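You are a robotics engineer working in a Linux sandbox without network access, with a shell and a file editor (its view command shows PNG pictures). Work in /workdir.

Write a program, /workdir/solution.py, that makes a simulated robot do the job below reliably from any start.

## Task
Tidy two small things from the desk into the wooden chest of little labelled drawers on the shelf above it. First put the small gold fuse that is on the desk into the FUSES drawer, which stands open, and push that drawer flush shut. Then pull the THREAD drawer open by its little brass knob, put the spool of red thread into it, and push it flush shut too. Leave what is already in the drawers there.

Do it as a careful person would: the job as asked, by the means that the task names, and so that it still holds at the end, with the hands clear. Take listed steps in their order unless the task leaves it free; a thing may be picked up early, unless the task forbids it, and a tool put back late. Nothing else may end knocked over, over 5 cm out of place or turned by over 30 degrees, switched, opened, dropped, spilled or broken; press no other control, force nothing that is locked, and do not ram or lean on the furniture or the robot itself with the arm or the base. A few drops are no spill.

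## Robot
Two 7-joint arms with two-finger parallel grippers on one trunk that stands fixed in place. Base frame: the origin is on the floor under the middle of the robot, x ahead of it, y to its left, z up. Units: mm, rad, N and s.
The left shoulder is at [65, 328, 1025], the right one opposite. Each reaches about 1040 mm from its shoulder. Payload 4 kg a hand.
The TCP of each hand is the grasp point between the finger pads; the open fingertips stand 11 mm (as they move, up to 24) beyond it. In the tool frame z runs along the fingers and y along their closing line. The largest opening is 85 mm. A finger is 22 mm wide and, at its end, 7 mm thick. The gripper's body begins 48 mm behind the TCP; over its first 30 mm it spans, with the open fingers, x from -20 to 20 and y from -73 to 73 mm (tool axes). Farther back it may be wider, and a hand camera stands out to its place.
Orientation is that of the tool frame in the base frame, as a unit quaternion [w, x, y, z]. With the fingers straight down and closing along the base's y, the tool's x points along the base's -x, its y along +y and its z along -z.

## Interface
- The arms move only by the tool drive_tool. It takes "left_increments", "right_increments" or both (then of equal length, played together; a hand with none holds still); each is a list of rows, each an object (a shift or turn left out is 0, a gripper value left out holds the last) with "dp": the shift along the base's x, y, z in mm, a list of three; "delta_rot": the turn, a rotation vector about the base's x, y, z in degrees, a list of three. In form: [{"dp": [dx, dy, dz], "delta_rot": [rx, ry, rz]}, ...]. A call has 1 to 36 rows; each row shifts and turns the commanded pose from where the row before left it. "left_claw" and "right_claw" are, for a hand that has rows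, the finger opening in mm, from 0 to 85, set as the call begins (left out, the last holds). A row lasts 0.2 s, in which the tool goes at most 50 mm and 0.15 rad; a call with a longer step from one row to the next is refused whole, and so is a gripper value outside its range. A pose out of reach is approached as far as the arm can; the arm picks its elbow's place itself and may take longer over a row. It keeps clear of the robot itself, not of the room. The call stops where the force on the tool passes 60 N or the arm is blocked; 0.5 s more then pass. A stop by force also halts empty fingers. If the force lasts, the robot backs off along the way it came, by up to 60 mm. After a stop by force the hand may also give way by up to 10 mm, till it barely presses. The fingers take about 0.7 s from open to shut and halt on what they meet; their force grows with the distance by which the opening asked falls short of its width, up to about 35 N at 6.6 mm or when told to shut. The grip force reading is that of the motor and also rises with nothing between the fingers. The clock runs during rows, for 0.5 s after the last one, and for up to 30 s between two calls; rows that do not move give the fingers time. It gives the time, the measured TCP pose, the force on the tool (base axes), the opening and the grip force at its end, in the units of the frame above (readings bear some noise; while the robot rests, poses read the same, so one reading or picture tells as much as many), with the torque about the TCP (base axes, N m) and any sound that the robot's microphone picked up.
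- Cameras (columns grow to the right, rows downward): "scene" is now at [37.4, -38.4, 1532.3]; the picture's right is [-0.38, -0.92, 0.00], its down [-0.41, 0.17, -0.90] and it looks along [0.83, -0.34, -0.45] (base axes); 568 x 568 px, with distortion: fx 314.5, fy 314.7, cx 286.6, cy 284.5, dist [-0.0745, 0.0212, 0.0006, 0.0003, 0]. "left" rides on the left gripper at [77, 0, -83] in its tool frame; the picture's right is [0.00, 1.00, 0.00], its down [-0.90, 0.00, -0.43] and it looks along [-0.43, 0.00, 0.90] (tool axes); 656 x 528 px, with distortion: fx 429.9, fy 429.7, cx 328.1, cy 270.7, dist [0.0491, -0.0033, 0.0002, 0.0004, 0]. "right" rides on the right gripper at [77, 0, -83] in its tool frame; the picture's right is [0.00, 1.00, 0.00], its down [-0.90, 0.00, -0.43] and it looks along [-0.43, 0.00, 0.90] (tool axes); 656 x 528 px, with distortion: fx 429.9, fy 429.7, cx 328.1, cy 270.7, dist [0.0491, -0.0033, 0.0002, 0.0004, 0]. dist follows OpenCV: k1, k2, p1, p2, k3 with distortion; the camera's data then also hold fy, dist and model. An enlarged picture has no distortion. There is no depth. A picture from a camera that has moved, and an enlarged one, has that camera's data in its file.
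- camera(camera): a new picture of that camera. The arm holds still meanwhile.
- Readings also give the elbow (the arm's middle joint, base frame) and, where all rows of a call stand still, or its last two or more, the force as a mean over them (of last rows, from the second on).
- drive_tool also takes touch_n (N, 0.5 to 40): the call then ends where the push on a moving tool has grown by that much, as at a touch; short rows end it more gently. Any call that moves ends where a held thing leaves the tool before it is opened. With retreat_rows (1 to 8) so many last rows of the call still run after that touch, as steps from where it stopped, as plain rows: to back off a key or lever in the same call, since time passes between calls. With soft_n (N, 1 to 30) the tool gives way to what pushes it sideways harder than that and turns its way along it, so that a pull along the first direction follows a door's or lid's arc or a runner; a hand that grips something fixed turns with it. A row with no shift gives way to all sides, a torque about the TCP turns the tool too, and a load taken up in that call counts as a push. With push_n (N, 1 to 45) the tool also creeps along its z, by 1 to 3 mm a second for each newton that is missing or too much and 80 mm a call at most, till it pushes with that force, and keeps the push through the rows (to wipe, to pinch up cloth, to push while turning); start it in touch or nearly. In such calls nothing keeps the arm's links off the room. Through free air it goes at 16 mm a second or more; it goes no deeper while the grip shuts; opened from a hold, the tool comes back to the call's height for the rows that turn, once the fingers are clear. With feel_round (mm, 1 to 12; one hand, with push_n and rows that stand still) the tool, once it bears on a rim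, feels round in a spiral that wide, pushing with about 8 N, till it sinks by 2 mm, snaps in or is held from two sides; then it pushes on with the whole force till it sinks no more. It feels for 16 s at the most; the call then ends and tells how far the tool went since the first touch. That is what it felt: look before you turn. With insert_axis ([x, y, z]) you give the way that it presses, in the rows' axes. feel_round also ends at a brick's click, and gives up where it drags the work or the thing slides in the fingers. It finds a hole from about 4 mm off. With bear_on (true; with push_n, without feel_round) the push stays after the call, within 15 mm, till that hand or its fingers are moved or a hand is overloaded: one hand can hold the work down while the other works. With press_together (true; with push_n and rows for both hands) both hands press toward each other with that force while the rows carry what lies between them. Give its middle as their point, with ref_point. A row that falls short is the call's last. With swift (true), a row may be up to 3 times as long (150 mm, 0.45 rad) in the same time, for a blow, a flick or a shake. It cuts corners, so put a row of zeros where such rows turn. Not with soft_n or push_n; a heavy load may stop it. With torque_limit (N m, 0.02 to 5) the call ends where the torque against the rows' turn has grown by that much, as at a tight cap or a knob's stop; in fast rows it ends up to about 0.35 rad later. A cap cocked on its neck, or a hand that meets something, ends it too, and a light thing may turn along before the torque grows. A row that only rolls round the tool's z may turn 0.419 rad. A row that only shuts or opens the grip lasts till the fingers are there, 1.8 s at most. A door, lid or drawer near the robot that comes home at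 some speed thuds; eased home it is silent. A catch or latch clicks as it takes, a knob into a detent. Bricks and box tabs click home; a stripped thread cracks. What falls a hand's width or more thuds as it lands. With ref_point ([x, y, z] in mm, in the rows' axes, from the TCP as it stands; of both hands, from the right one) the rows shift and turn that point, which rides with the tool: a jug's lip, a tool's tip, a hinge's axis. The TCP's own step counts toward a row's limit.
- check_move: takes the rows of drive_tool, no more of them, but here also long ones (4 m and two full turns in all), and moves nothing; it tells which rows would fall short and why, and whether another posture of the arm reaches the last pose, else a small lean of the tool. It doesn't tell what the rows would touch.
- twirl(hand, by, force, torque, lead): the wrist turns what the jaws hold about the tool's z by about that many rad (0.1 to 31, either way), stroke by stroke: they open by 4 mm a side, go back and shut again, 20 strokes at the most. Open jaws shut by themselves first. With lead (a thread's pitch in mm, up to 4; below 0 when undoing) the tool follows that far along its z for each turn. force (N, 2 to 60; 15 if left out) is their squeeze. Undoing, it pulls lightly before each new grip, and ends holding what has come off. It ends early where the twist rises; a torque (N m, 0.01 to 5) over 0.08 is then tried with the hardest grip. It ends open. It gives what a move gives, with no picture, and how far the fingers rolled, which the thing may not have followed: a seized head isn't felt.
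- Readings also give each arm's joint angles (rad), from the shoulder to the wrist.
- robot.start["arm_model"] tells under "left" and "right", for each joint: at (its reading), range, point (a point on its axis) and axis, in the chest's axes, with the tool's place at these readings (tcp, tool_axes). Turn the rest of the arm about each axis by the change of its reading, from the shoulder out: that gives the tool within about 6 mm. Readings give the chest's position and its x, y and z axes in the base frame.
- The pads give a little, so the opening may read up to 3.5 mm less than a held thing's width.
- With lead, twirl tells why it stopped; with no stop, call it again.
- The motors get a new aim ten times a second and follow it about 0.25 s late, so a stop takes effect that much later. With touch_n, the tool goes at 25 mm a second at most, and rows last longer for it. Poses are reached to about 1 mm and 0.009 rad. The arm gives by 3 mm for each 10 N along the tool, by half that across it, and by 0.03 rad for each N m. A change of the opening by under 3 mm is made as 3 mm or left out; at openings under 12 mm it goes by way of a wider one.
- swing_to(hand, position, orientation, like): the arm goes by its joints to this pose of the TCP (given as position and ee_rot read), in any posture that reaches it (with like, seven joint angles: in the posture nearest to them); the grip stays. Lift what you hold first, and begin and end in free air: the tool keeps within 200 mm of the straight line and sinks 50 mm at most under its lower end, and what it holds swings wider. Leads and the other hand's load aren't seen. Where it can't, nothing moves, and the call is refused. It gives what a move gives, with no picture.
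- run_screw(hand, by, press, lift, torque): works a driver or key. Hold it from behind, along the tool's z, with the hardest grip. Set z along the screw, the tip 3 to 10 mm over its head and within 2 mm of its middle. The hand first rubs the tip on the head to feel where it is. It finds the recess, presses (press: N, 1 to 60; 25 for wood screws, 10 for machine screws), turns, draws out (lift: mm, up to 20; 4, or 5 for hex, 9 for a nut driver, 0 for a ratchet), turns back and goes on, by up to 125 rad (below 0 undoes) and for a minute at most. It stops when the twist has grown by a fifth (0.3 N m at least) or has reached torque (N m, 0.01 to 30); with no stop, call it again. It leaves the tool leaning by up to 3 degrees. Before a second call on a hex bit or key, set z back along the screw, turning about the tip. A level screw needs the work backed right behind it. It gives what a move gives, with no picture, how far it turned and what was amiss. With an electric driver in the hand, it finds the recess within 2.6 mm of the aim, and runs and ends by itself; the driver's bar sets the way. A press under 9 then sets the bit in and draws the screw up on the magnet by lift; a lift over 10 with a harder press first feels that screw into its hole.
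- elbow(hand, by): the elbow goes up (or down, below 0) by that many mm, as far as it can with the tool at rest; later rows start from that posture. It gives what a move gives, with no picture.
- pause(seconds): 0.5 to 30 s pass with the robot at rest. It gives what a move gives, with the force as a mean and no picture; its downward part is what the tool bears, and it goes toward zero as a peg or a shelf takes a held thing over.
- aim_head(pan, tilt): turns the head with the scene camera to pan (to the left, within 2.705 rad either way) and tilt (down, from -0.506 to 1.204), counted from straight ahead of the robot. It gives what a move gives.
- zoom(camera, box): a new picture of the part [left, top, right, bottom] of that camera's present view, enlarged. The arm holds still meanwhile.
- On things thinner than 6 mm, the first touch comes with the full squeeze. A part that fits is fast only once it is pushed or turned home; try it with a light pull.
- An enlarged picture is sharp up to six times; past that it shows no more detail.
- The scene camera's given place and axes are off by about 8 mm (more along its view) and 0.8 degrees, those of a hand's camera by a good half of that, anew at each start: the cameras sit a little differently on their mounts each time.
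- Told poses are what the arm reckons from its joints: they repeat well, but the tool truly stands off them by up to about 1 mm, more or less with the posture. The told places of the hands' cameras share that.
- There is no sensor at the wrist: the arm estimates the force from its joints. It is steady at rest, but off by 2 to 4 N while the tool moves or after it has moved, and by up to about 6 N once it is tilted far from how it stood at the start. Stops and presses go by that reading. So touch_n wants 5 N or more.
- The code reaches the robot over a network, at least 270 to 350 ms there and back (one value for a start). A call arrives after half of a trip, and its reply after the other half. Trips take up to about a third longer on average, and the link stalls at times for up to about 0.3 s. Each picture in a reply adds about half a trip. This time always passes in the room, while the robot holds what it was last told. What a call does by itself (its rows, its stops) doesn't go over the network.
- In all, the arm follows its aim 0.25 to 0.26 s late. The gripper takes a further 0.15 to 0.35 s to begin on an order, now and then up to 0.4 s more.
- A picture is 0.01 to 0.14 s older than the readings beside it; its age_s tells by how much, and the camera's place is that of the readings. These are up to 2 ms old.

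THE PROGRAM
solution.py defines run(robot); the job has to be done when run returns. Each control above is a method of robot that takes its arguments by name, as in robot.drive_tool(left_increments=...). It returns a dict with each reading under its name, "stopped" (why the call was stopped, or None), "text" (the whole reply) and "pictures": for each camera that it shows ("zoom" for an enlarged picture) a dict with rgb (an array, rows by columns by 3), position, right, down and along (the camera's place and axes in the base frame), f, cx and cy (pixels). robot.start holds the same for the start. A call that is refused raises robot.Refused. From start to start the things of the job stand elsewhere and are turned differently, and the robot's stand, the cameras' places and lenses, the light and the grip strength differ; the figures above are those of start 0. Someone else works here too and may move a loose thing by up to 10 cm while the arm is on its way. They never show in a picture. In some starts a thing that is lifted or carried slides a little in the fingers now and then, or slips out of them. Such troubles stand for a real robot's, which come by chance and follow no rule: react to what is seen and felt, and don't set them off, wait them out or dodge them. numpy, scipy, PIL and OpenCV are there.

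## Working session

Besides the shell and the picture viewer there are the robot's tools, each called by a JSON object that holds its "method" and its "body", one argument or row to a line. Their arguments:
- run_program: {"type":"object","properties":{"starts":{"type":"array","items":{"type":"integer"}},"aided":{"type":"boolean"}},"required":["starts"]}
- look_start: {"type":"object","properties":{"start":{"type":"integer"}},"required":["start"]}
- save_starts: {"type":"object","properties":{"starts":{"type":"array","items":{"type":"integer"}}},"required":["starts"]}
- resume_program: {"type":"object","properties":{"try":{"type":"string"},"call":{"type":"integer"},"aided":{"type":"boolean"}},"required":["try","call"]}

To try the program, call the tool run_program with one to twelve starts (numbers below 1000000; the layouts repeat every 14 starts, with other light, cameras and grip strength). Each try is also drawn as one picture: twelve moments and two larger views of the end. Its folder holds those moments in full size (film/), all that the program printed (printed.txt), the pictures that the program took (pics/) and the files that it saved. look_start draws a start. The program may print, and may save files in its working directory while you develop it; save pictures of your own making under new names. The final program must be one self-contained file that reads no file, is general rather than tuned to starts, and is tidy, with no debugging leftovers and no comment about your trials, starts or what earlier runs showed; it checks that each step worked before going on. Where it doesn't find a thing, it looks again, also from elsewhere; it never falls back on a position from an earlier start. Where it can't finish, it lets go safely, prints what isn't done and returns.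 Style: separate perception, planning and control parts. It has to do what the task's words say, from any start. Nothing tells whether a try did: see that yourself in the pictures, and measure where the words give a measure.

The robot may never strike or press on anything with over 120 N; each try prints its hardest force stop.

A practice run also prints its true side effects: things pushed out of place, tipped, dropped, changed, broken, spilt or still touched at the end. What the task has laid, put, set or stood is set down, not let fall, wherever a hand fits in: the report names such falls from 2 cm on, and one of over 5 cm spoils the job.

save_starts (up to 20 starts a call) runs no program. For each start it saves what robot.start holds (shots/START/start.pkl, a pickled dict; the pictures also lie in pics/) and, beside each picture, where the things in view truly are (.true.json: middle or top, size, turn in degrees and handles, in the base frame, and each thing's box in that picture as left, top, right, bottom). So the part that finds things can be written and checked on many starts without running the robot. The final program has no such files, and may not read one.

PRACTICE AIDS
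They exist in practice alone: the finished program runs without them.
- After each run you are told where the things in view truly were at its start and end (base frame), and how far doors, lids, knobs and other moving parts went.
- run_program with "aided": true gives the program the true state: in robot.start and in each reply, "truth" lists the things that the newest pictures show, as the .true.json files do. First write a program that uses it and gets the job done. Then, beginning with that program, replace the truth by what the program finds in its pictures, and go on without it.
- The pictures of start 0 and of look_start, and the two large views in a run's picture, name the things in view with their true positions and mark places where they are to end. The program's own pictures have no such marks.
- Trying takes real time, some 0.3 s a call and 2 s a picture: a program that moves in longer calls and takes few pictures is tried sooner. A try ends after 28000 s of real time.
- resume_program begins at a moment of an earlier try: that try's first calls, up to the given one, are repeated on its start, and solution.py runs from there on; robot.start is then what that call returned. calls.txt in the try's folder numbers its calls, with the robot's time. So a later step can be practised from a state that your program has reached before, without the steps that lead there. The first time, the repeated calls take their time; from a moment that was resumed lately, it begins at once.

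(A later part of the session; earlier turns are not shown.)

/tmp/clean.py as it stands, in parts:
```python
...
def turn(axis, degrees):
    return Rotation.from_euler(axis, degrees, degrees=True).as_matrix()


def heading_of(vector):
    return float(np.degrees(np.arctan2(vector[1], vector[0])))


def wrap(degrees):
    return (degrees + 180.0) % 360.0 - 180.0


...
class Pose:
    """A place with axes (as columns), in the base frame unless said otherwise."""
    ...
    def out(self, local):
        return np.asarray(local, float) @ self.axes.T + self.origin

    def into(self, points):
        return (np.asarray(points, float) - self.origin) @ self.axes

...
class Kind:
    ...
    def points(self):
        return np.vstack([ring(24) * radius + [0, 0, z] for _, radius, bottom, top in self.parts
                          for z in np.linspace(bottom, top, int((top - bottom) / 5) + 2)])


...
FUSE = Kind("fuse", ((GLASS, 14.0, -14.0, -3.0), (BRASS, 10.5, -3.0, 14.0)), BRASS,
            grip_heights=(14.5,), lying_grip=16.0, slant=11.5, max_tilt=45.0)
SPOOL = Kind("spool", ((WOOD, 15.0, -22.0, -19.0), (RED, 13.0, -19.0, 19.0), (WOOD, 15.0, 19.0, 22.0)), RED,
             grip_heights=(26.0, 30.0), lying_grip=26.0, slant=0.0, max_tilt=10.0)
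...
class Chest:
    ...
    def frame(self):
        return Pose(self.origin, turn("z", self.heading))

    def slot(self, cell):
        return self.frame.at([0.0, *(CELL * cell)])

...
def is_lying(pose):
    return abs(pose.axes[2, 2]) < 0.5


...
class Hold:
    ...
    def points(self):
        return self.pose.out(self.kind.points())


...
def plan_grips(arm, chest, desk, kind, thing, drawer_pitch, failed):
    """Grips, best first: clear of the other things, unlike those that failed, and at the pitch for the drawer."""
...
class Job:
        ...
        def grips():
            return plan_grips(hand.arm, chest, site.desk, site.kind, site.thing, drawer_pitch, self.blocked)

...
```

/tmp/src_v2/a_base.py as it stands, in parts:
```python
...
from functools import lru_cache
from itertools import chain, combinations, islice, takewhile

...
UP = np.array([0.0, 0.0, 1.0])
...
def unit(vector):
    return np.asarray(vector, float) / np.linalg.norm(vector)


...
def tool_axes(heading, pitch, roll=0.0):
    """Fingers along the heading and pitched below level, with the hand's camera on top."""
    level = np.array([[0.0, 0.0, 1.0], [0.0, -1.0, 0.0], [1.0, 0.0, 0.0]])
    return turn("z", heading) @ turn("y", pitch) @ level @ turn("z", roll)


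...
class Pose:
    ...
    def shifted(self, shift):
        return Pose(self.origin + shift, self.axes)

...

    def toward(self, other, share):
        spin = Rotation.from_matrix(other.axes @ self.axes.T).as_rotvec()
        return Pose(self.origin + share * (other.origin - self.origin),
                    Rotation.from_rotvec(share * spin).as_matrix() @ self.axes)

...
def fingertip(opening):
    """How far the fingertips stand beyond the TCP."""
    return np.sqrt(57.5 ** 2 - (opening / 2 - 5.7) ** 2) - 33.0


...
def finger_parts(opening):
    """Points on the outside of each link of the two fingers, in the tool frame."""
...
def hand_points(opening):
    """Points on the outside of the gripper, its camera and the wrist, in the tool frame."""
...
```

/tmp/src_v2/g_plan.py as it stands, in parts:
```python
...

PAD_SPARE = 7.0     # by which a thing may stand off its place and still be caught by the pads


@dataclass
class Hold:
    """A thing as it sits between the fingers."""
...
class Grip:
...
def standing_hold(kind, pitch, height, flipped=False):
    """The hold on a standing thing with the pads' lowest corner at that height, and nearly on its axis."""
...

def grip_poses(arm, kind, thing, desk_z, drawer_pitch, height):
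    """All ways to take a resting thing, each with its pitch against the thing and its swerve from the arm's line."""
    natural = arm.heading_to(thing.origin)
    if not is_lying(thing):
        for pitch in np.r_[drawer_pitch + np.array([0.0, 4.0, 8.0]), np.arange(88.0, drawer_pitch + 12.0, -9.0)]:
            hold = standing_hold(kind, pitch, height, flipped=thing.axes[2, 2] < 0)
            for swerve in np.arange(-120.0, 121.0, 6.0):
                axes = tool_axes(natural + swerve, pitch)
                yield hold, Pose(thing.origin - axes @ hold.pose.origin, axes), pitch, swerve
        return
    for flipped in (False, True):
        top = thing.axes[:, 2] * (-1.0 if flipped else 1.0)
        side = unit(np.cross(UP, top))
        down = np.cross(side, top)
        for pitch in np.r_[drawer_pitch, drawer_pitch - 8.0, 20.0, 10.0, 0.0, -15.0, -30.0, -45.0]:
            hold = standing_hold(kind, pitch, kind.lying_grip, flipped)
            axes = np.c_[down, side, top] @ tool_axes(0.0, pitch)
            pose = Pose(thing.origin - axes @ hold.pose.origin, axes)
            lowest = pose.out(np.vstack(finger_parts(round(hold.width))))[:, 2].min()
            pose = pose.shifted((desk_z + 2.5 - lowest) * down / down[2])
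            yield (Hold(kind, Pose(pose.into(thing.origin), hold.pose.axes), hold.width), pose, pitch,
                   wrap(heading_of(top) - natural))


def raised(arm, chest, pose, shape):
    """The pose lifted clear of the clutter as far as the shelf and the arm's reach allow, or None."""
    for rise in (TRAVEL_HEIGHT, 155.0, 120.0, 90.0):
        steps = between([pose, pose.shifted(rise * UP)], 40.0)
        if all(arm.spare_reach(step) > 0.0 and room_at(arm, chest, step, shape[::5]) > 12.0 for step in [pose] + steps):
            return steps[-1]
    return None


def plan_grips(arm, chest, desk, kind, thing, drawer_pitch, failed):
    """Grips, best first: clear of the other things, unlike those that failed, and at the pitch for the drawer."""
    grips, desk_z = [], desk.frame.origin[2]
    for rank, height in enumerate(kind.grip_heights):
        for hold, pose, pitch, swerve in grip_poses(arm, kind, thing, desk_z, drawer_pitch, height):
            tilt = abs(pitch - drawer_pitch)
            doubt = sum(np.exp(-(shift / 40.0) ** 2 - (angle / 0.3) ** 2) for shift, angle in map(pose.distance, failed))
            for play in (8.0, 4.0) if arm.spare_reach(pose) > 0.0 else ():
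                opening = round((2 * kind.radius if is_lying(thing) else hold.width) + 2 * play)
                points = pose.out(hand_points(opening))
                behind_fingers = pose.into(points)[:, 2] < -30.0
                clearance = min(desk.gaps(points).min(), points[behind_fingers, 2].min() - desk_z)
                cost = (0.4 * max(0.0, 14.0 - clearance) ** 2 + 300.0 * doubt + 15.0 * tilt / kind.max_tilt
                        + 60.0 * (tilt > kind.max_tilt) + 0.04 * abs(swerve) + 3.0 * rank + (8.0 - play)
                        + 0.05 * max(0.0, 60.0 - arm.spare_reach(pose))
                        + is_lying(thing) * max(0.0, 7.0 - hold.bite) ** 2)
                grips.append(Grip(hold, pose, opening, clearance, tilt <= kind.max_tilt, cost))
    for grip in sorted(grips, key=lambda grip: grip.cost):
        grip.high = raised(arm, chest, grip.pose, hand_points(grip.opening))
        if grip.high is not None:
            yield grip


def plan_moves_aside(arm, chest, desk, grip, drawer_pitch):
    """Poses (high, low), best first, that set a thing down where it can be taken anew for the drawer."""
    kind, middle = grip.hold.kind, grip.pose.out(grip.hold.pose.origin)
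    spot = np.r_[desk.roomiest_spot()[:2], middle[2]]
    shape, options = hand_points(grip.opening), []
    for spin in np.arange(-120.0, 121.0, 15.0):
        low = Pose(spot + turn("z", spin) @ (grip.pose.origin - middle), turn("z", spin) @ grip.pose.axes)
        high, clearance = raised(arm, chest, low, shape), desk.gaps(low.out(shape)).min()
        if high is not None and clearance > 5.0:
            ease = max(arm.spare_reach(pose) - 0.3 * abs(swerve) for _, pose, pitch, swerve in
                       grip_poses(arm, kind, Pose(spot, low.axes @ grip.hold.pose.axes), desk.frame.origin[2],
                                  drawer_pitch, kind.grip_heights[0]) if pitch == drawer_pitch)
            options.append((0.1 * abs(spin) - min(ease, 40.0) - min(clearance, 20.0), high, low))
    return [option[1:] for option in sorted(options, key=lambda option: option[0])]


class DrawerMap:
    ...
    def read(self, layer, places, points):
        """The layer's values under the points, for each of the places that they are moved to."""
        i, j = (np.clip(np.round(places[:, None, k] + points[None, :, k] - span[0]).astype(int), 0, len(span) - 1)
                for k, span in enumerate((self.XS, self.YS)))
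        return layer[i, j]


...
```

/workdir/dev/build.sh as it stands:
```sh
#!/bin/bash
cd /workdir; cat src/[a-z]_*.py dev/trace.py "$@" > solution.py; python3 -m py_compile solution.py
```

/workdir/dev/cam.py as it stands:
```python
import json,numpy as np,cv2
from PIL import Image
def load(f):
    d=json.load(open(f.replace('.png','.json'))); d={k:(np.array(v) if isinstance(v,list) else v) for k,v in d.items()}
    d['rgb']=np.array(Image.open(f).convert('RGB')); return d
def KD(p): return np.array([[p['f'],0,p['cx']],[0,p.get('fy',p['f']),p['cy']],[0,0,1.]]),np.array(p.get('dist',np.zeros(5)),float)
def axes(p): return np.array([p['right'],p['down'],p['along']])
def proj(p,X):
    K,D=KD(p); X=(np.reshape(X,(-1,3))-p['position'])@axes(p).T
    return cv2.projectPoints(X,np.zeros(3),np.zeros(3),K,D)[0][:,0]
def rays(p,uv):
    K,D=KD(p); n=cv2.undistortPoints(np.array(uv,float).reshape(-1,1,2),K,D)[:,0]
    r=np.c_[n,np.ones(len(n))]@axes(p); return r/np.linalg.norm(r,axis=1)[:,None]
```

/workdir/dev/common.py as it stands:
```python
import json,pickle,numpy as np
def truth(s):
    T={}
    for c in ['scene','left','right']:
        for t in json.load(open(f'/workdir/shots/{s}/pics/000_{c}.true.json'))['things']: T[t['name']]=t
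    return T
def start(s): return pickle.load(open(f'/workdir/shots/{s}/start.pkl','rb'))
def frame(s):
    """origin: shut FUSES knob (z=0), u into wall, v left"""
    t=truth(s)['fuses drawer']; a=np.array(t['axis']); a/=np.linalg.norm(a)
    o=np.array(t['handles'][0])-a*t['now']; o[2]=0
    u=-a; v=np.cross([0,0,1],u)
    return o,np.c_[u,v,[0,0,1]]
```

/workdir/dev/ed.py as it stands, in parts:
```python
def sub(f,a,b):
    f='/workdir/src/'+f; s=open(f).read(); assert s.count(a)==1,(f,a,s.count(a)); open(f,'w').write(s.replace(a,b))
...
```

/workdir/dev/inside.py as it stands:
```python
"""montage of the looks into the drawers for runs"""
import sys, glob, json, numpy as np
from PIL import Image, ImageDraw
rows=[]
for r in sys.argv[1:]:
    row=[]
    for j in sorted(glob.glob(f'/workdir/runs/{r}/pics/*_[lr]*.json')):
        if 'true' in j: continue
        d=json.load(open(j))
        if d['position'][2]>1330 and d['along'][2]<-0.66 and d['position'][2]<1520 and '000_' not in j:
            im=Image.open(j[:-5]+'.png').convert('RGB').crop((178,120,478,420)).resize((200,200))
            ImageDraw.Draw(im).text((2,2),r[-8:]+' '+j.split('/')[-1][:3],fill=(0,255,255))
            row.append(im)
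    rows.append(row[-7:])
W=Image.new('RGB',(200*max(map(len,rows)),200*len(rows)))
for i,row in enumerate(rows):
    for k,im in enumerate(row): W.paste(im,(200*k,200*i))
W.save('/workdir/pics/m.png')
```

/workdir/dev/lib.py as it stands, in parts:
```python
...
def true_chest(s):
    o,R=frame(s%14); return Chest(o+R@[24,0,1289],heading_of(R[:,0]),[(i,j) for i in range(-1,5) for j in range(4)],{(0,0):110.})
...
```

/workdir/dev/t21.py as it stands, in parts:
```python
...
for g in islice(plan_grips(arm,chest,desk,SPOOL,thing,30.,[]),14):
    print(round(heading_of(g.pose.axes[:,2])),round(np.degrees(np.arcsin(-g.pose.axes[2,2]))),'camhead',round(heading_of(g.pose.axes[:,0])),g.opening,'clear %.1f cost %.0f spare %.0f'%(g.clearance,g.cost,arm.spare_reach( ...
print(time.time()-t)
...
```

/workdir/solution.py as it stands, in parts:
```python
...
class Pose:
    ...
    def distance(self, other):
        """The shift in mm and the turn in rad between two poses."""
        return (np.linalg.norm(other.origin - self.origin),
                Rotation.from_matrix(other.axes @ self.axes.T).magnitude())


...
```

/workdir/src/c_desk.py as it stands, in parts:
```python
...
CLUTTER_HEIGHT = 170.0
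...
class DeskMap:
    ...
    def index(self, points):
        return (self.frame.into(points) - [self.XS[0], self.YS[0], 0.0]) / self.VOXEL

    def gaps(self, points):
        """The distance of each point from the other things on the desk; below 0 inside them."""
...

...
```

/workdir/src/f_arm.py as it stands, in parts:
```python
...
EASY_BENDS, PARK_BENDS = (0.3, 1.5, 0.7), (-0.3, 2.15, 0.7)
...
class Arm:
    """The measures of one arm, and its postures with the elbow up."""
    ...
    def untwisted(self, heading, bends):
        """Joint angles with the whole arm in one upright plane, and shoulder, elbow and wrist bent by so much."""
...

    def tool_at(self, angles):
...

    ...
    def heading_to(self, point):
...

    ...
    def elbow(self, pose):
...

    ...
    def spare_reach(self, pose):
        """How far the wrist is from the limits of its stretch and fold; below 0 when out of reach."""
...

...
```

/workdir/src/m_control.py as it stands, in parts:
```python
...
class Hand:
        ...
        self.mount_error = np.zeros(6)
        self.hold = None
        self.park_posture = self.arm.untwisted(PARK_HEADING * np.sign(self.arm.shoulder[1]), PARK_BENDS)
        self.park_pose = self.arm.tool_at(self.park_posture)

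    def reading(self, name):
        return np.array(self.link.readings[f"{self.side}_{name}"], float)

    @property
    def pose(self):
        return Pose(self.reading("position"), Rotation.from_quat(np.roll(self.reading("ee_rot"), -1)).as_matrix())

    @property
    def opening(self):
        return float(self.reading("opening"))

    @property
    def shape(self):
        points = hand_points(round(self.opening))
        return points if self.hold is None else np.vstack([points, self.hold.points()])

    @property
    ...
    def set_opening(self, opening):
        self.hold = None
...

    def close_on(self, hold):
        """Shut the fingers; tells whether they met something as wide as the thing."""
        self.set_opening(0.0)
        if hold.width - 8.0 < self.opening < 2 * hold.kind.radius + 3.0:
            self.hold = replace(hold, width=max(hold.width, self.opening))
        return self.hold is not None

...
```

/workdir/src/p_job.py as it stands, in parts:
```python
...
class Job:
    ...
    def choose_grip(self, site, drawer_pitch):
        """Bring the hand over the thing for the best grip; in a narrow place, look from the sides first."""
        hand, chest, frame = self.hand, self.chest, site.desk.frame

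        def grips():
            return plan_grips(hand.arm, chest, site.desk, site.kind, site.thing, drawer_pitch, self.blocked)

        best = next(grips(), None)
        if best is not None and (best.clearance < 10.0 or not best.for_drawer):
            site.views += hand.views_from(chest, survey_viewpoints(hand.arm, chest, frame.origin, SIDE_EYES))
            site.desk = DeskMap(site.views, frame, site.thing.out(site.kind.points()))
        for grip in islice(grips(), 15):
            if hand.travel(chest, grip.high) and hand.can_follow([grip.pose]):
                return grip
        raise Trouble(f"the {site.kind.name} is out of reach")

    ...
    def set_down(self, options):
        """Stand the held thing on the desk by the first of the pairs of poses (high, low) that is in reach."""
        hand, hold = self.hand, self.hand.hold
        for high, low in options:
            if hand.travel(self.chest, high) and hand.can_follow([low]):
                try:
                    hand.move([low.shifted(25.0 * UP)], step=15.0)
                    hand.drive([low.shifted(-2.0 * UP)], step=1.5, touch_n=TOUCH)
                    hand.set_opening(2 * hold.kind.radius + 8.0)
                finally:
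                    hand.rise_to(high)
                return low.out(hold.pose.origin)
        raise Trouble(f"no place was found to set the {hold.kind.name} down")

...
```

```bash
cd /workdir/dev && cat > t22.py <<'EOF'
from lib import *
seen={}
for f in glob.glob('/workdir/runs/*/meta.pkl'):
    s=int(f.split('start')[1].split('/')[0]); c=true_chest(s)
    m=pickle.load(open(f,'rb'))
    if not m['groups'] or not isinstance(m['groups'][-1],dict): continue
    for t in m['groups'][-1]['truth'].values():
        if 'centre' in t and 750<t['centre'][2]<1000 and t['name'] not in('plug fuse','thread spool') and t.get('size'):
            l=c.frame.into(t['centre'])
            seen.setdefault((t['name']),(l[:2].round(),round(t['centre'][2]-760),t.get('size')))
for k,v in sorted(seen.items(),key=lambda kv:kv[1][0][1]): print(k,*v)
c=true_chest(112); print(c.frame.into([800,-454,774]))
for s in range(14):
    T=truth(s); c=true_chest(s); st=common.start(s)
    print(s,[c.frame.into(T[n]['centre'])[:2].round() for n in('plug fuse','thread spool') if n in T],[c.frame.into(Arm(st,h).shoulder)[:2].round() for h in('left','right')])
EOF
python3 t22.py
```

```text
receipt pad [-349. -974.] 4 [90.0, 120.0, 8.0]
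paid stamp [-369. -864.] 34 [50.0, 28.0, 68.0]
battery charger plug [ 160. -634.] 130 [36.0, 40.0, 43.0]
battery charger [ -98. -604.] 15 [90.0, 125.0, 30.0]
rechargeable battery [-349. -597.] 6 [14.0, 50.0, 14.0]
evening pill box [-227. -444.] 11 [184.0, 42.0, 22.0]
water jug [ -39. -421.] 75 [150.0, 105.0, 151.0]
brooch [-349. -284.] 6 [36.0, 35.0, 11.0]
ultrasonic cleaner plug [ 159. -204.] 130 [36.0, 40.0, 43.0]
ultrasonic cleaner [-106. -174.] 47 [196.0, 169.0, 95.0]
reading glasses [-349. -144.] 9 [124.0, 40.0, 19.0]
hearing aid dryer plug [159.  66.] 130 [36.0, 40.0, 43.0]
right hearing aid [-333.   77.] 5 [33.0, 33.0, 14.0]
hearing aid dryer [-116.   96.] 27 [104.0, 138.0, 55.0]
left hearing aid [-333.  157.] 5 [33.0, 33.0, 14.0]
pill dispenser plug [159. 326.] 130 [36.0, 40.0, 43.0]
pill dispenser [-99. 356.] 70 [184.0, 200.0, 140.0]
pill cup [-329.  426.] 20 [54.0, 54.0, 41.0]
plant mister [-217.  632.] 148 [80.0, 105.0, 216.0]
sage pot [ 11. 646.] 163 [140.0, 133.0, 246.0]
parsley pot [ 12. 846.] 145 [140.0, 133.0, 210.0]
soil moisture meter [-229.  950.] 52 [48.0, 248.0, 24.0]
basil pot [  11. 1046.] 158 [140.0, 133.0, 235.0]
[ -91.57  -49.5  -515.  ]
0 [array([-406.,   83.]), array([-256.,   44.])] [array([-1164.,   -16.]), array([-701., -480.])]
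1 [array([-381.,  303.]), array([-288.,  -23.])] [array([-874.,   84.]), array([-874., -572.])]
2 [array([-348.,  298.]), array([-128.,    7.])] [array([-1164.,   284.]), array([-701., -180.])]
3 [array([-421.,  347.])] [array([-1256.,  -289.]), array([-600., -289.])]
4 [array([-354.,  250.]), array([-257.,   45.])] [array([-874.,   85.]), array([-874., -572.])]
5 [array([-198.,    4.]), array([-307.,    8.])] [array([-1164.,    84.]), array([-701., -380.])]
6 [array([-280.,  294.]), array([-299.,  -63.])] [array([-1165.,   184.]), array([-702., -280.])]
7 [array([-355.,  323.]), array([-85., -37.])] [array([-1115.,   234.]), array([-651., -230.])]
8 [array([-57., 198.]), array([-371.,   16.])] [array([-874.,  284.]), array([-874., -372.])]
9 [array([-288.,   56.]), array([-318.,  -27.])] [array([-874.,  284.]), array([-874., -372.])]
10 [array([-258.,   93.]), array([-272.,  -39.])] [array([-874.,  384.]), array([-874., -272.])]
11 [array([-243.,  288.]), array([-257.,   50.])] [array([-874.,  484.]), array([-874., -172.])]
12 [array([-235.,  185.]), array([-218.,   38.])] [array([-874.,   84.]), array([-874., -572.])]
13 [array([-160.,  218.]), array([-215.,   71.])] [array([-874.,   85.]), array([-874., -572.])]
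```

```bash
cd /workdir/dev && cat > boxworld.py <<'EOF'
from lib import *
BOX=[(-106+27,-174,115,196,102),(-106-58,-174,54,120,34),(-116+25,96,88,96,62),(-116-44,96,50,72,32),(-99,356,200,184,140),
 (-39,-421,105,150,151),(-227,-444,42,184,24),(-349,-284,36,36,11),(-349,-144,40,124,19),(-333,77,30,30,14),(-333,157,30,30,14),(-329,426,54,54,41)]
def rbox(x,y,b,grow=0.):
    r=min(b[2],b[3])*0.25
    return np.hypot(np.maximum(np.abs(x-b[0])-b[2]/2+r,0),np.maximum(np.abs(y-b[1])-b[3]/2+r,0))-r-grow
class Fake(DeskMap):
    def __init__(self,chest,place):
        self.frame=Pose(np.r_[place[:2],760.],chest.frame.axes); o=chest.frame.into(self.frame.origin)
        x,y=np.meshgrid(self.XS[::2]+o[0],self.YS[::2]+o[1],indexing='ij')
        self.heights=np.max([(rbox(x,y,b,2.)<0)*(b[4]+6.) for b in BOX],0)
        x,y=np.meshgrid(self.XS+o[0],self.YS+o[1],indexing='ij')
        self.open_ground=(np.min([rbox(x,y,b,3.) for b in BOX],0)>0)&(x>-440)
        solid=np.arange(0.0,CLUTTER_HEIGHT+30.0,self.VOXEL)<self.heights[...,None]; solid[0,0,0]=True
        self.distances=self.VOXEL*(ndimage.distance_transform_edt(~solid)-ndimage.distance_transform_edt(solid,self.DEPTH_WEIGHTS))
def cases(n,seed=0,lying=True):
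    rng=np.random.default_rng(seed); k=0
    while k<n:
        s=k%14; kind=(FUSE,SPOOL)[(k//14)%2]; chest=true_chest(s); st=common.start(s); T=truth(s)
        cell=(0,0) if kind is FUSE else (-1,0); chest.openings={cell:110.}
        arm,idle=sorted((Arm(st,h) for h in('left','right')),key=lambda a:np.linalg.norm(a.shoulder-chest.slot(cell).origin))
        p=idle.tool_at(idle.untwisted(32*np.sign(idle.shoulder[1]),PARK_BENDS)); arm.idle_arm=np.linspace(p.origin,idle.elbow(p),10)
        a=chest.frame.into(T.get('plug fuse' if kind is FUSE else 'thread spool',T['plug fuse'])['centre'])[:2]; b=np.array([-195,cell[0]*105.])
        q=a+rng.uniform()**2*(b-a)+rng.normal(0,70,2)
        axes=turn('z',rng.uniform(0,360))@turn('y',90+kind.slant) if lying else np.eye(3)
        thing=Pose(np.r_[chest.frame.out([*q,0])[:2],760-(kind.points()@axes[2]).min()],axes)
        L=chest.frame.into(thing.out(kind.points()))
        gap=min(rbox(L[:,0],L[:,1],b).min() for b in BOX)
        if gap<0 or q[0]<-430 or q[0]>100: continue
        if gap>15 and rng.uniform()<0.6: continue
        k+=1; yield s,kind,chest,arm,thing,q,gap
EOF
cat > t23.py <<'EOF'
from boxworld import *
import time
res=[]; t=time.time()
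for s,kind,chest,arm,thing,q,gap in cases(int(sys.argv[1]),lying=len(sys.argv)<3):
    desk=Fake(chest,thing.origin)
    g=next(plan_grips(arm,chest,desk,kind,thing,30.,[]),None)
    c=-99 if g is None else g.clearance
    res.append((c,g is not None and g.for_drawer,kind is FUSE))
    if c<2: print(s,kind.name,q.round(),'gap',round(gap),'dist',round(np.linalg.norm((thing.origin-arm.shoulder)[:2])),'axis',round(wrap(heading_of(thing.axes[:,2])-arm.heading_to(thing.origin))),'clear',round(c))
res=np.array(res); print('ok',(res[:,0]>2).mean(),'direct',((res[:,0]>2)*res[:,1]).mean(),'t',(time.time()-t)/len(res))
EOF
python3 t23.py 140
```

```text
8 fuse [-142.  245.] gap 0 dist 733 axis -22 clear -39
10 fuse [-140.   11.] gap 25 dist 787 axis 66 clear -99
13 fuse [-89. 169.] gap 8 dist 790 axis 92 clear -99
1 spool [-368.   71.] gap 4 dist 507 axis 115 clear -3
6 spool [-305. -144.] gap 3 dist 419 axis -126 clear -4
10 spool [-177.  -12.] gap 46 dist 744 axis 96 clear -99
6 fuse [-337.  127.] gap 0 dist 546 axis -62 clear -6
7 fuse [-173.   37.] gap 6 dist 548 axis 78 clear -4
8 fuse [-181.  213.] gap 36 dist 697 axis -74 clear -12
9 fuse [-174.   11.] gap 33 dist 752 axis 103 clear -99
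11 fuse [-278.  321.] gap 62 dist 774 axis -96 clear -99
13 fuse [-101.  210.] gap 36 dist 783 axis -85 clear -99
0 spool [-171.   32.] gap 10 dist 737 axis -65 clear -9
6 spool [-187. -100.] gap 2 dist 546 axis -173 clear -11
12 spool [-210.   93.] gap 10 dist 664 axis 88 clear -10
0 fuse [-282.  223.] gap 50 dist 818 axis 74 clear -99
6 fuse [-263.  306.] gap 47 dist 732 axis -94 clear -99
8 fuse [-136.   -7.] gap 41 dist 793 axis 71 clear -99
11 fuse [-294.  364.] gap 23 dist 790 axis -38 clear -1
12 fuse [-134.  166.] gap 13 dist 745 axis 21 clear -7
13 fuse [-207.  138.] gap 12 dist 670 axis -129 clear -1
7 spool [-100.  -13.] gap 42 dist 593 axis 172 clear -2
12 spool [-163.   38.] gap 7 dist 713 axis 177 clear -10
6 fuse [-326.  121.] gap 3 dist 550 axis 6 clear -3
8 fuse [-169.   43.] gap 1 dist 746 axis 111 clear -10
13 fuse [-209.   56.] gap 14 dist 666 axis -61 clear -3
10 spool [-213. -175.] gap 1 dist 668 axis 62 clear -9
12 spool [-161.   36.] gap 4 dist 715 axis 19 clear -6
8 fuse [-58. 175.] gap 14 dist 824 axis 148 clear -16
4 spool [-111.  -37.] gap 14 dist 773 axis 56 clear -25
ok 0.7857142857142857 direct 0.7571428571428571 t 0.3824280823980059
```

```bash
cd /workdir && cp -r src /tmp/src_v2 && python3 - <<'EOF'
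import sys
sys.path.insert(0,'dev')
from ed import *
s=open('src/g_plan.py').read()
a=s.index('def grip_poses('); b=s.index('def raised(')
s=s[:a]+'''def standing_grips(arm, kind, thing, drawer_pitch):
    """Ways to take a standing thing: the hold, the pose, the tilt it will have in the drawer, and a cost."""
    pitches = np.r_[drawer_pitch + np.array([0.0, 4.0, 8.0]), np.arange(88.0, drawer_pitch + 12.0, -9.0)]
    for (rank, height), pitch in product(enumerate(kind.grip_heights), pitches):
        hold = standing_hold(kind, pitch, height, flipped=thing.axes[2, 2] < 0)
        for swerve in np.arange(-120.0, 121.0, 6.0):
            axes = tool_axes(arm.heading_to(thing.origin) + swerve, pitch)
            pose = Pose(thing.origin - axes @ hold.pose.origin, axes)
            yield hold, pose, abs(pitch - drawer_pitch), 0.04 * abs(swerve) + 3.0 * rank


def lying_grips(arm, kind, thing, desk_z, drawer_pitch):
    """The same for a lying thing: by its sides, also with the hand leant over or askew, or else by its ends."""
    def lowered(hold, axes, way):
        pose = Pose(thing.origin - axes @ hold.pose.origin, axes)
        lowest = pose.out(np.vstack(finger_parts(round(hold.width) + 4)))[:, 2].min()
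        pose = pose.shifted((desk_z + 2.5 - lowest) * way / way[2])
        return replace(hold, pose=Pose(pose.into(thing.origin), hold.pose.axes)), pose

    def cost(hold, heading):
        return 0.04 * abs(wrap(heading - arm.heading_to(thing.origin))) + max(0.0, 7.0 - hold.bite) ** 2

    for flipped in (False, True):
        top = thing.axes[:, 2] * (-1.0 if flipped else 1.0)
        side = unit(np.cross(UP, top))
        for pitch, lean in product((drawer_pitch, drawer_pitch - 8.0, 10.0, 0.0, -15.0, -30.0, -45.0), LEANS):
            frame = np.c_[np.cross(side, top), side, top] @ turn("z", lean)
            hold = standing_hold(kind, pitch, kind.lying_grip, flipped)
            hold, pose = lowered(hold, frame @ tool_axes(0.0, pitch), frame[:, 0])
            fingertips = pose.out([0.0, 0.0, fingertip(hold.width) - hold.bite])
            for skew in SKEWS:
                yield (hold, pose.spun(fingertips, skew), abs(pitch - drawer_pitch) + abs(skew),
                       cost(hold, heading_of(top) + skew) + 0.4 * abs(lean) + 0.4 * abs(skew))
        for pitch in ENDS:
            axes = tool_axes(heading_of(side), pitch)
            hold, pose = lowered(Hold(kind, Pose(np.zeros(3), axes.T @ thing.axes), 2 * kind.half_height),
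                                 axes, axes[:, 2])
            for skew in ESKEWS:
                yield hold, pose.spun(thing.origin, skew), 90.0, cost(hold, heading_of(side) + skew) + 0.4 * abs(skew)


LEANS, SKEWS, ENDS, ESKEWS = (0.0, 12.0, -12.0), (0.0, 15.0, -15.0, 30.0, -30.0), (85.0, 70.0, 55.0, 40.0, 25.0), (0.0, 12.0, -12.0)


def all_grips(arm, kind, thing, desk_z, drawer_pitch):
    if is_lying(thing):
        return lying_grips(arm, kind, thing, desk_z, drawer_pitch)
    return standing_grips(arm, kind, thing, drawer_pitch)


'''+s[b:]
a=s.index('    grips, desk_z = [], desk.frame.origin[2]'); b=s.index('    for grip in sorted(grips, key=lambda grip: grip.cost):')
s=s[:a]+'''    grips, desk_z = [], desk.frame.origin[2]
    for hold, pose, tilt, cost in all_grips(arm, kind, thing, desk_z, drawer_pitch):
        doubt = sum(np.exp(-(shift / 40.0) ** 2 - (spin / 0.3) ** 2) for shift, spin in map(pose.distance, failed))
        cost += (300.0 * doubt + (15.0 * tilt / kind.max_tilt if tilt <= kind.max_tilt else 90.0)
                 + 0.05 * max(0.0, 60.0 - arm.spare_reach(pose)))
        width = 2 * np.abs(pose.into(thing.out(kind.points()))[:, 1]).max() if is_lying(thing) else hold.width
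        for play in (8.0, 4.0) if arm.spare_reach(pose) > 0.0 else ():
            opening = round(width + 2 * play)
            points = pose.out(hand_points(opening))
            behind_fingers = pose.into(points)[:, 2] < -30.0
            clearance = min(desk.gaps(points).min(), points[behind_fingers, 2].min() - desk_z)
            grips.append(Grip(hold, pose, opening, clearance, tilt <= kind.max_tilt,
                              cost + 0.4 * max(0.0, 14.0 - clearance) ** 2 + 8.0 - play))
'''+s[b:]
s=s.replace('''            ease = max(arm.spare_reach(pose) - 0.3 * abs(swerve) for _, pose, pitch, swerve in
                       grip_poses(arm, kind, Pose(spot, low.axes @ grip.hold.pose.axes), desk.frame.origin[2],
                                  drawer_pitch, kind.grip_heights[0]) if pitch == drawer_pitch)
''','''            again = all_grips(arm, kind, Pose(spot, low.axes @ grip.hold.pose.axes), desk.frame.origin[2], drawer_pitch)
            ease = max(min(arm.spare_reach(pose), 60.0) - 7.5 * cost for _, pose, tilt, cost in again if tilt == 0.0)
''')
s=s.replace('''        low = Pose(spot + turn("z", spin) @ (grip.pose.origin - middle), turn("z", spin) @ grip.pose.axes)
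''','''        low = grip.pose.spun(middle, spin).shifted(spot - middle)
''')
open('src/g_plan.py','w').write(s)
sub('a_base.py','''    def toward(self, other, share):''','''    def spun(self, pivot, degrees):
        """Turned about the upright line through a point."""
        return Pose(pivot + turn("z", degrees) @ (self.origin - pivot), turn("z", degrees) @ self.axes)

    def toward(self, other, share):''')
sub('a_base.py','from itertools import chain, combinations, islice, takewhile','from itertools import chain, combinations, islice, product, takewhile')
EOF
cd dev && cat > t23.py <<'EOF'
from boxworld import *
import lib,time
exec(sys.argv[2] if len(sys.argv)>2 else '',vars(lib))
res=[]; t=time.time()
for s,kind,chest,arm,thing,q,gap in cases(int(sys.argv[1])):
    desk=Fake(chest,thing.origin)
    g=next(plan_grips(arm,chest,desk,kind,thing,30.,[]),None)
    c=-99 if g is None else g.clearance
    res.append((c,g is not None and g.for_drawer,g is not None and g.hold.bite))
    if c<2 and len(sys.argv)<3: print(s,kind.name,q.round(),'gap',round(gap),'dist',round(np.linalg.norm((thing.origin-arm.shoulder)[:2])),'axis',round(wrap(heading_of(thing.axes[:,2])-arm.heading_to(thing.origin))),'clear',round(c))
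res=np.array(res); print(sys.argv[2:],'ok %.2f ok0 %.2f direct %.2f smallbite %.2f t %.1f'%((res[:,0]>2).mean(),(res[:,0]>-2).mean(),((res[:,0]>2)*res[:,1]).mean(),((res[:,0]>2)*(res[:,2]<3)).mean(),(time.time()-t)/len(res)))
EOF
(python3 t23.py 140; python3 t23.py 140 'LEANS=(0.,);SKEWS=(0.,);ESKEWS=(0.,)') & (python3 t23.py 140 'LEANS=(0.,)';python3 t23.py 140 'SKEWS=(0.,)'; python3 t23.py 140 'LEANS=(0.,);ENDS=()'); wait
```

```text
['LEANS=(0.,)'] ok 0.96 ok0 0.97 direct 0.79 smallbite 0.02 t 0.5
8 fuse [-142.  245.] gap 0 dist 733 axis -22 clear -5
13 fuse [-89. 169.] gap 8 dist 790 axis 92 clear -7
8 fuse [-58. 175.] gap 14 dist 824 axis 148 clear -9
[] ok 0.98 ok0 0.98 direct 0.87 smallbite 0.01 t 0.7
['SKEWS=(0.,)'] ok 0.97 ok0 0.97 direct 0.85 smallbite 0.01 t 0.5
['LEANS=(0.,);SKEWS=(0.,);ESKEWS=(0.,)'] ok 0.91 ok0 0.92 direct 0.74 smallbite 0.00 t 0.4
['LEANS=(0.,);ENDS=()'] ok 0.89 ok0 0.91 direct 0.80 smallbite 0.04 t 0.4
```

```bash
cd /workdir/dev && sed -i '/^for hold,pose,pitch,sw/,$d; s/,14):/,5):/; s/^from lib import \*/from lib import *\nimport lib\nexec(sys.argv[1] if len(sys.argv)>1 else "",vars(lib))/; s/,g.for_drawer)$/,g.for_drawer,"ytilt",round(np.degrees(np.arcsin(g.pose.axes[2,1]))),"w",g.hold.width,"bite %.1f"%g.hold.bite)/' t21.py && (python3 t23.py 140 'SKEWS=(0.,);ESKEWS=(0.,)'; python3 t23.py 140 'SKEWS=(0.,);ESKEWS=(0.,);LEANS=(0,8,-8,16,-16,24,-24)') & (cd /workdir/dev; sleep 2; python3 t21.py | tail -6; python3 t21.py 'LEANS=(0,8,-8,16,-16,24,-24);SKEWS=(0,15,-15,30,-30,45,-45)' | tail -6); wait
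```

```text
-72 40 camhead -72 52 clear 0.8 cost 166 spare 55 False ytilt 0 w 44.0 bite 7.0
-72 55 camhead -72 52 clear -2.7 cost 209 spare 44 False ytilt 0 w 44.0 bite 8.2
-72 40 camhead -72 60 clear -3.2 cost 212 spare 55 False ytilt 0 w 44.0 bite 7.0
-72 55 camhead -72 60 clear -4.4 cost 228 spare 44 False ytilt 0 w 44.0 bite 8.2
-60 40 camhead -60 57 clear -5.5 cost 253 spare 105 False ytilt 0 w 44.0 bite 7.0
0.3340494632720947
-72 40 camhead -72 52 clear 0.8 cost 166 spare 55 False ytilt 0 w 44.0 bite 7.0
-72 55 camhead -72 52 clear -2.7 cost 209 spare 44 False ytilt 0 w 44.0 bite 8.2
-72 40 camhead -72 60 clear -3.2 cost 212 spare 55 False ytilt 0 w 44.0 bite 7.0
-72 55 camhead -72 60 clear -4.4 cost 228 spare 44 False ytilt 0 w 44.0 bite 8.2
-38 62 camhead 25 38 clear -0.2 cost 236 spare 95 False ytilt 24 w 30.0 bite -0.1
0.8615622520446777
['SKEWS=(0.,);ESKEWS=(0.,)'] ok 0.94 ok0 0.95 direct 0.85 smallbite 0.01 t 0.4
['SKEWS=(0.,);ESKEWS=(0.,);LEANS=(0,8,-8,16,-16,24,-24)'] ok 0.96 ok0 0.97 direct 0.89 smallbite 0.04 t 0.5
```

```bash
cd /workdir && python3 - <<'EOF'
import sys
sys.path.insert(0,'dev')
from ed import *
s=open('src/g_plan.py').read()
a=s.index('def lying_grips('); b=s.index('def all_grips(')
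s=s[:a]+'''def lying_grips(arm, kind, thing, desk_z, drawer_pitch):
    """The same for a lying thing: by its sides, also with the hand leant over, or by its ends, also askew."""
    def lowered(hold, axes, way):
        pose = Pose(thing.origin - axes @ hold.pose.origin, axes)
        lowest = pose.out(np.vstack(finger_parts(round(hold.width) + 4)))[:, 2].min()
        pose = pose.shifted((desk_z + 2.5 - lowest) * way / way[2])
        return replace(hold, pose=Pose(pose.into(thing.origin), hold.pose.axes)), pose

    def cost(hold, ahead, slant):
        swerve = wrap(heading_of(ahead) - arm.heading_to(thing.origin))
        return 0.04 * abs(swerve) + 0.4 * abs(slant) + max(0.0, 7.0 - hold.bite) ** 2

    for flipped in (False, True):
        top = thing.axes[:, 2] * (-1.0 if flipped else 1.0)
        side = unit(np.cross(UP, top))
        for pitch, lean in product((drawer_pitch, drawer_pitch - 8.0, 10.0, 0.0, -15.0, -30.0, -45.0), SLANTS):
            frame = np.c_[np.cross(side, top), side, top] @ turn("z", lean)
            hold = standing_hold(kind, pitch, kind.lying_grip, flipped)
            hold, pose = lowered(hold, frame @ tool_axes(0.0, pitch), frame[:, 0])
            if hold.bite > 2.0:
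                yield hold, pose, abs(pitch - drawer_pitch), cost(hold, top, lean)
        for pitch, skew in product(np.arange(85.0, 20.0, -15.0), SLANTS):
            axes = tool_axes(heading_of(side), pitch)
            hold = Hold(kind, Pose(np.zeros(3), axes.T @ thing.axes), 2 * kind.half_height)
            hold, pose = lowered(hold, axes, axes[:, 2])
            yield hold, pose.spun(thing.origin, skew), 90.0, cost(hold, side, skew)


'''+s[b:]
open('src/g_plan.py','w').write(s)
sub('g_plan.py','''PAD_SPARE = 7.0     # by which a thing may stand off its place and still be caught by the pads
''','''PAD_SPARE = 7.0     # by which a thing may stand off its place and still be caught by the pads
MAP_DOUBT = 12.0    # by which the desk's map may make the other things too large
SLANTS = (0.0, 7.0, -7.0, 14.0, -14.0)      # of the fingers against a lying thing
''')
sub('g_plan.py','''    for grip in sorted(grips, key=lambda grip: grip.cost):
''','''    for grip in sorted((grip for grip in grips if grip.clearance > -MAP_DOUBT), key=lambda grip: grip.cost):
''')
sub('g_plan.py','''    @property
    def release_opening(self):''','''    @property
    def widest(self):
        return max(self.width, 2 * self.kind.radius)

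    @property
    def release_opening(self):''')
sub('m_control.py','''< self.opening < 2 * hold.kind.radius + 3.0:''','''< self.opening < hold.widest + 3.0:''')
sub('p_job.py','''hand.set_opening(2 * hold.kind.radius + 8.0)''','''hand.set_opening(hold.widest + 8.0)''')
sub('p_job.py','''        if best is not None and (best.clearance < 10.0 or not best.for_drawer):''','''        if best is None or best.clearance < 10.0 or not best.for_drawer:''')
EOF
sed -n '/^def plan_grips/,/^class DrawerMap/p' src/g_plan.py; cd dev; python3 t23.py 280 & python3 t21.py | tail -6; wait
```

```text
def plan_grips(arm, chest, desk, kind, thing, drawer_pitch, failed):
    """Grips, best first: clear of the other things, unlike those that failed, and at the pitch for the drawer."""
    grips, desk_z = [], desk.frame.origin[2]
    for hold, pose, tilt, cost in all_grips(arm, kind, thing, desk_z, drawer_pitch):
        doubt = sum(np.exp(-(shift / 40.0) ** 2 - (spin / 0.3) ** 2) for shift, spin in map(pose.distance, failed))
        cost += (300.0 * doubt + (15.0 * tilt / kind.max_tilt if tilt <= kind.max_tilt else 90.0)
                 + 0.05 * max(0.0, 60.0 - arm.spare_reach(pose)))
        width = 2 * np.abs(pose.into(thing.out(kind.points()))[:, 1]).max() if is_lying(thing) else hold.width
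        for play in (8.0, 4.0) if arm.spare_reach(pose) > 0.0 else ():
            opening = round(width + 2 * play)
            points = pose.out(hand_points(opening))
            behind_fingers = pose.into(points)[:, 2] < -30.0
            clearance = min(desk.gaps(points).min(), points[behind_fingers, 2].min() - desk_z)
            grips.append(Grip(hold, pose, opening, clearance, tilt <= kind.max_tilt,
                              cost + 0.4 * max(0.0, 14.0 - clearance) ** 2 + 8.0 - play))
    for grip in sorted((grip for grip in grips if grip.clearance > -MAP_DOUBT), key=lambda grip: grip.cost):
        grip.high = raised(arm, chest, grip.pose, hand_points(grip.opening))
        if grip.high is not None:
            yield grip


def plan_moves_aside(arm, chest, desk, grip, drawer_pitch):
    """Poses (high, low), best first, that set a thing down where it can be taken anew for the drawer."""
    kind, middle = grip.hold.kind, grip.pose.out(grip.hold.pose.origin)
    spot = np.r_[desk.roomiest_spot()[:2], middle[2]]
    shape, options = hand_points(grip.opening), []
    for spin in np.arange(-120.0, 121.0, 15.0):
        low = grip.pose.spun(middle, spin).shifted(spot - middle)
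        high, clearance = raised(arm, chest, low, shape), desk.gaps(low.out(shape)).min()
        if high is not None and clearance > 5.0:
            again = all_grips(arm, kind, Pose(spot, low.axes @ grip.hold.pose.axes), desk.frame.origin[2], drawer_pitch)
            ease = max(min(arm.spare_reach(pose), 60.0) - 7.5 * cost for _, pose, tilt, cost in again if tilt == 0.0)
            options.append((0.1 * abs(spin) - min(ease, 40.0) - min(clearance, 20.0), high, low))
    return [option[1:] for option in sorted(options, key=lambda option: option[0])]


class DrawerMap:
-72 40 camhead -72 52 clear 0.8 cost 166 spare 55 False ytilt 0 w 44.0 bite 7.0
-79 55 camhead -79 55 clear 0.2 cost 178 spare 21 False ytilt 0 w 44.0 bite 8.2
-72 55 camhead -72 52 clear -2.7 cost 209 spare 44 False ytilt 0 w 44.0 bite 8.2
-72 40 camhead -72 60 clear -3.2 cost 212 spare 55 False ytilt 0 w 44.0 bite 7.0
-65 40 camhead -65 55 clear -3.2 cost 217 spare 85 False ytilt 0 w 44.0 bite 7.0
0.16537094116210938
8 fuse [-142.  245.] gap 0 dist 733 axis -22 clear -5
13 fuse [-89. 169.] gap 8 dist 790 axis 92 clear -99
12 spool [-161.   36.] gap 4 dist 715 axis 19 clear -3
8 fuse [-58. 175.] gap 14 dist 824 axis 148 clear -9
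12 fuse [-114.  246.] gap 1 dist 777 axis 28 clear -9
2 fuse [-337.  186.] gap 1 dist 516 axis -57 clear 1
10 fuse [-127.  161.] gap 4 dist 864 axis 155 clear -99
7 fuse [-125.   29.] gap 3 dist 586 axis -113 clear 1
8 fuse [-52. 191.] gap 36 dist 828 axis -173 clear -7
13 fuse [-75. 238.] gap 9 dist 813 axis 42 clear -9
7 spool [-38. -41.] gap 18 dist 642 axis 166 clear -7
[] ok 0.96 ok0 0.97 direct 0.85 smallbite 0.01 t 0.5
```

```bash
cd /workdir && diff <(cat /tmp/src_v2/[a-z]_*.py) <(cat src/[a-z]_*.py) | grep -c '^[<>]'; cmp solution.py dev/clean_v2.txt && echo "solution = clean v2"; cat dev/aside.py; python3 dev/inside.py 027_start108 027_start109 027_start110 027_start111 027_start113; cd dev; cat > t24.py <<'EOF'
from boxworld import *
old={}; exec(compile(''.join(open(f).read() for f in sorted(glob.glob('/tmp/src_v2/[a-z]_*.py'))),'old','exec'),old)
n=0
for s,kind,chest,arm,thing,q,gap in cases(84,lying=False):
    desk=Fake(chest,thing.origin)
    a=next(plan_grips(arm,chest,desk,kind,thing,30.,[]),None); b=next(old['plan_grips'](arm,chest,desk,kind,thing,30.,[]),None)
    if a is None or b is None or a.pose.distance(b.pose)[1]>0.01 or a.clearance<2:
        print(s,kind.name,q.round(),round(gap),*[g and (round(g.clearance),round(np.degrees(np.arcsin(-g.pose.axes[2,2]))),bool(g.for_drawer)) for g in (a,b)])
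EOF
python3 t24.py
```

```text
217
solution = clean v2
_ASIDE = {"fuse"}; _pg = plan_grips; _pu = Job.pick_up
def plan_grips(arm, chest, desk, kind, *a):
    return (g for g in _pg(arm, chest, desk, kind, *a) if kind.name in _ASIDE or not g.for_drawer)
def _pu2(self, site, grip):
    _pu(self, site, grip); _ASIDE.add(site.kind.name)
Job.pick_up = _pu2
8 fuse [-57.   8.] 28 (-3, 52, True) (-3, 52, True)
13 fuse [-83. 247.] 3 (-8, 30, True) (-8, 30, True)
8 fuse [-105.   21.] 13 (2, 30, True) (2, 30, True)
7 spool [-24. -58.] 10 (-7, 38, True) (-7, 38, True)
13 spool [-110.   32.] 1 (-4, 34, True) (-4, 34, True)
8 fuse [-104.  240.] 10 (-1, 43, True) (-1, 43, True)
13 spool [-153.  -91.] 3 (-2, 30, True) (-2, 30, True)
```

View /workdir/pics/m.png

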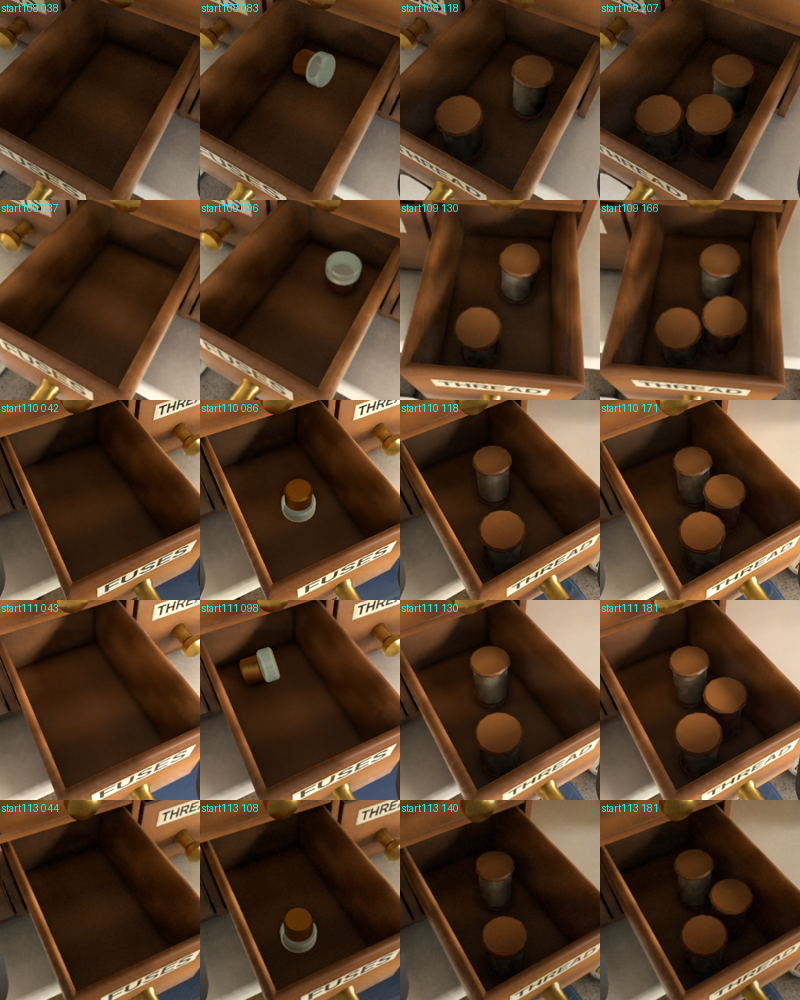

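```bash
cd /workdir && dev/build.sh && echo built
```

```text
built
```

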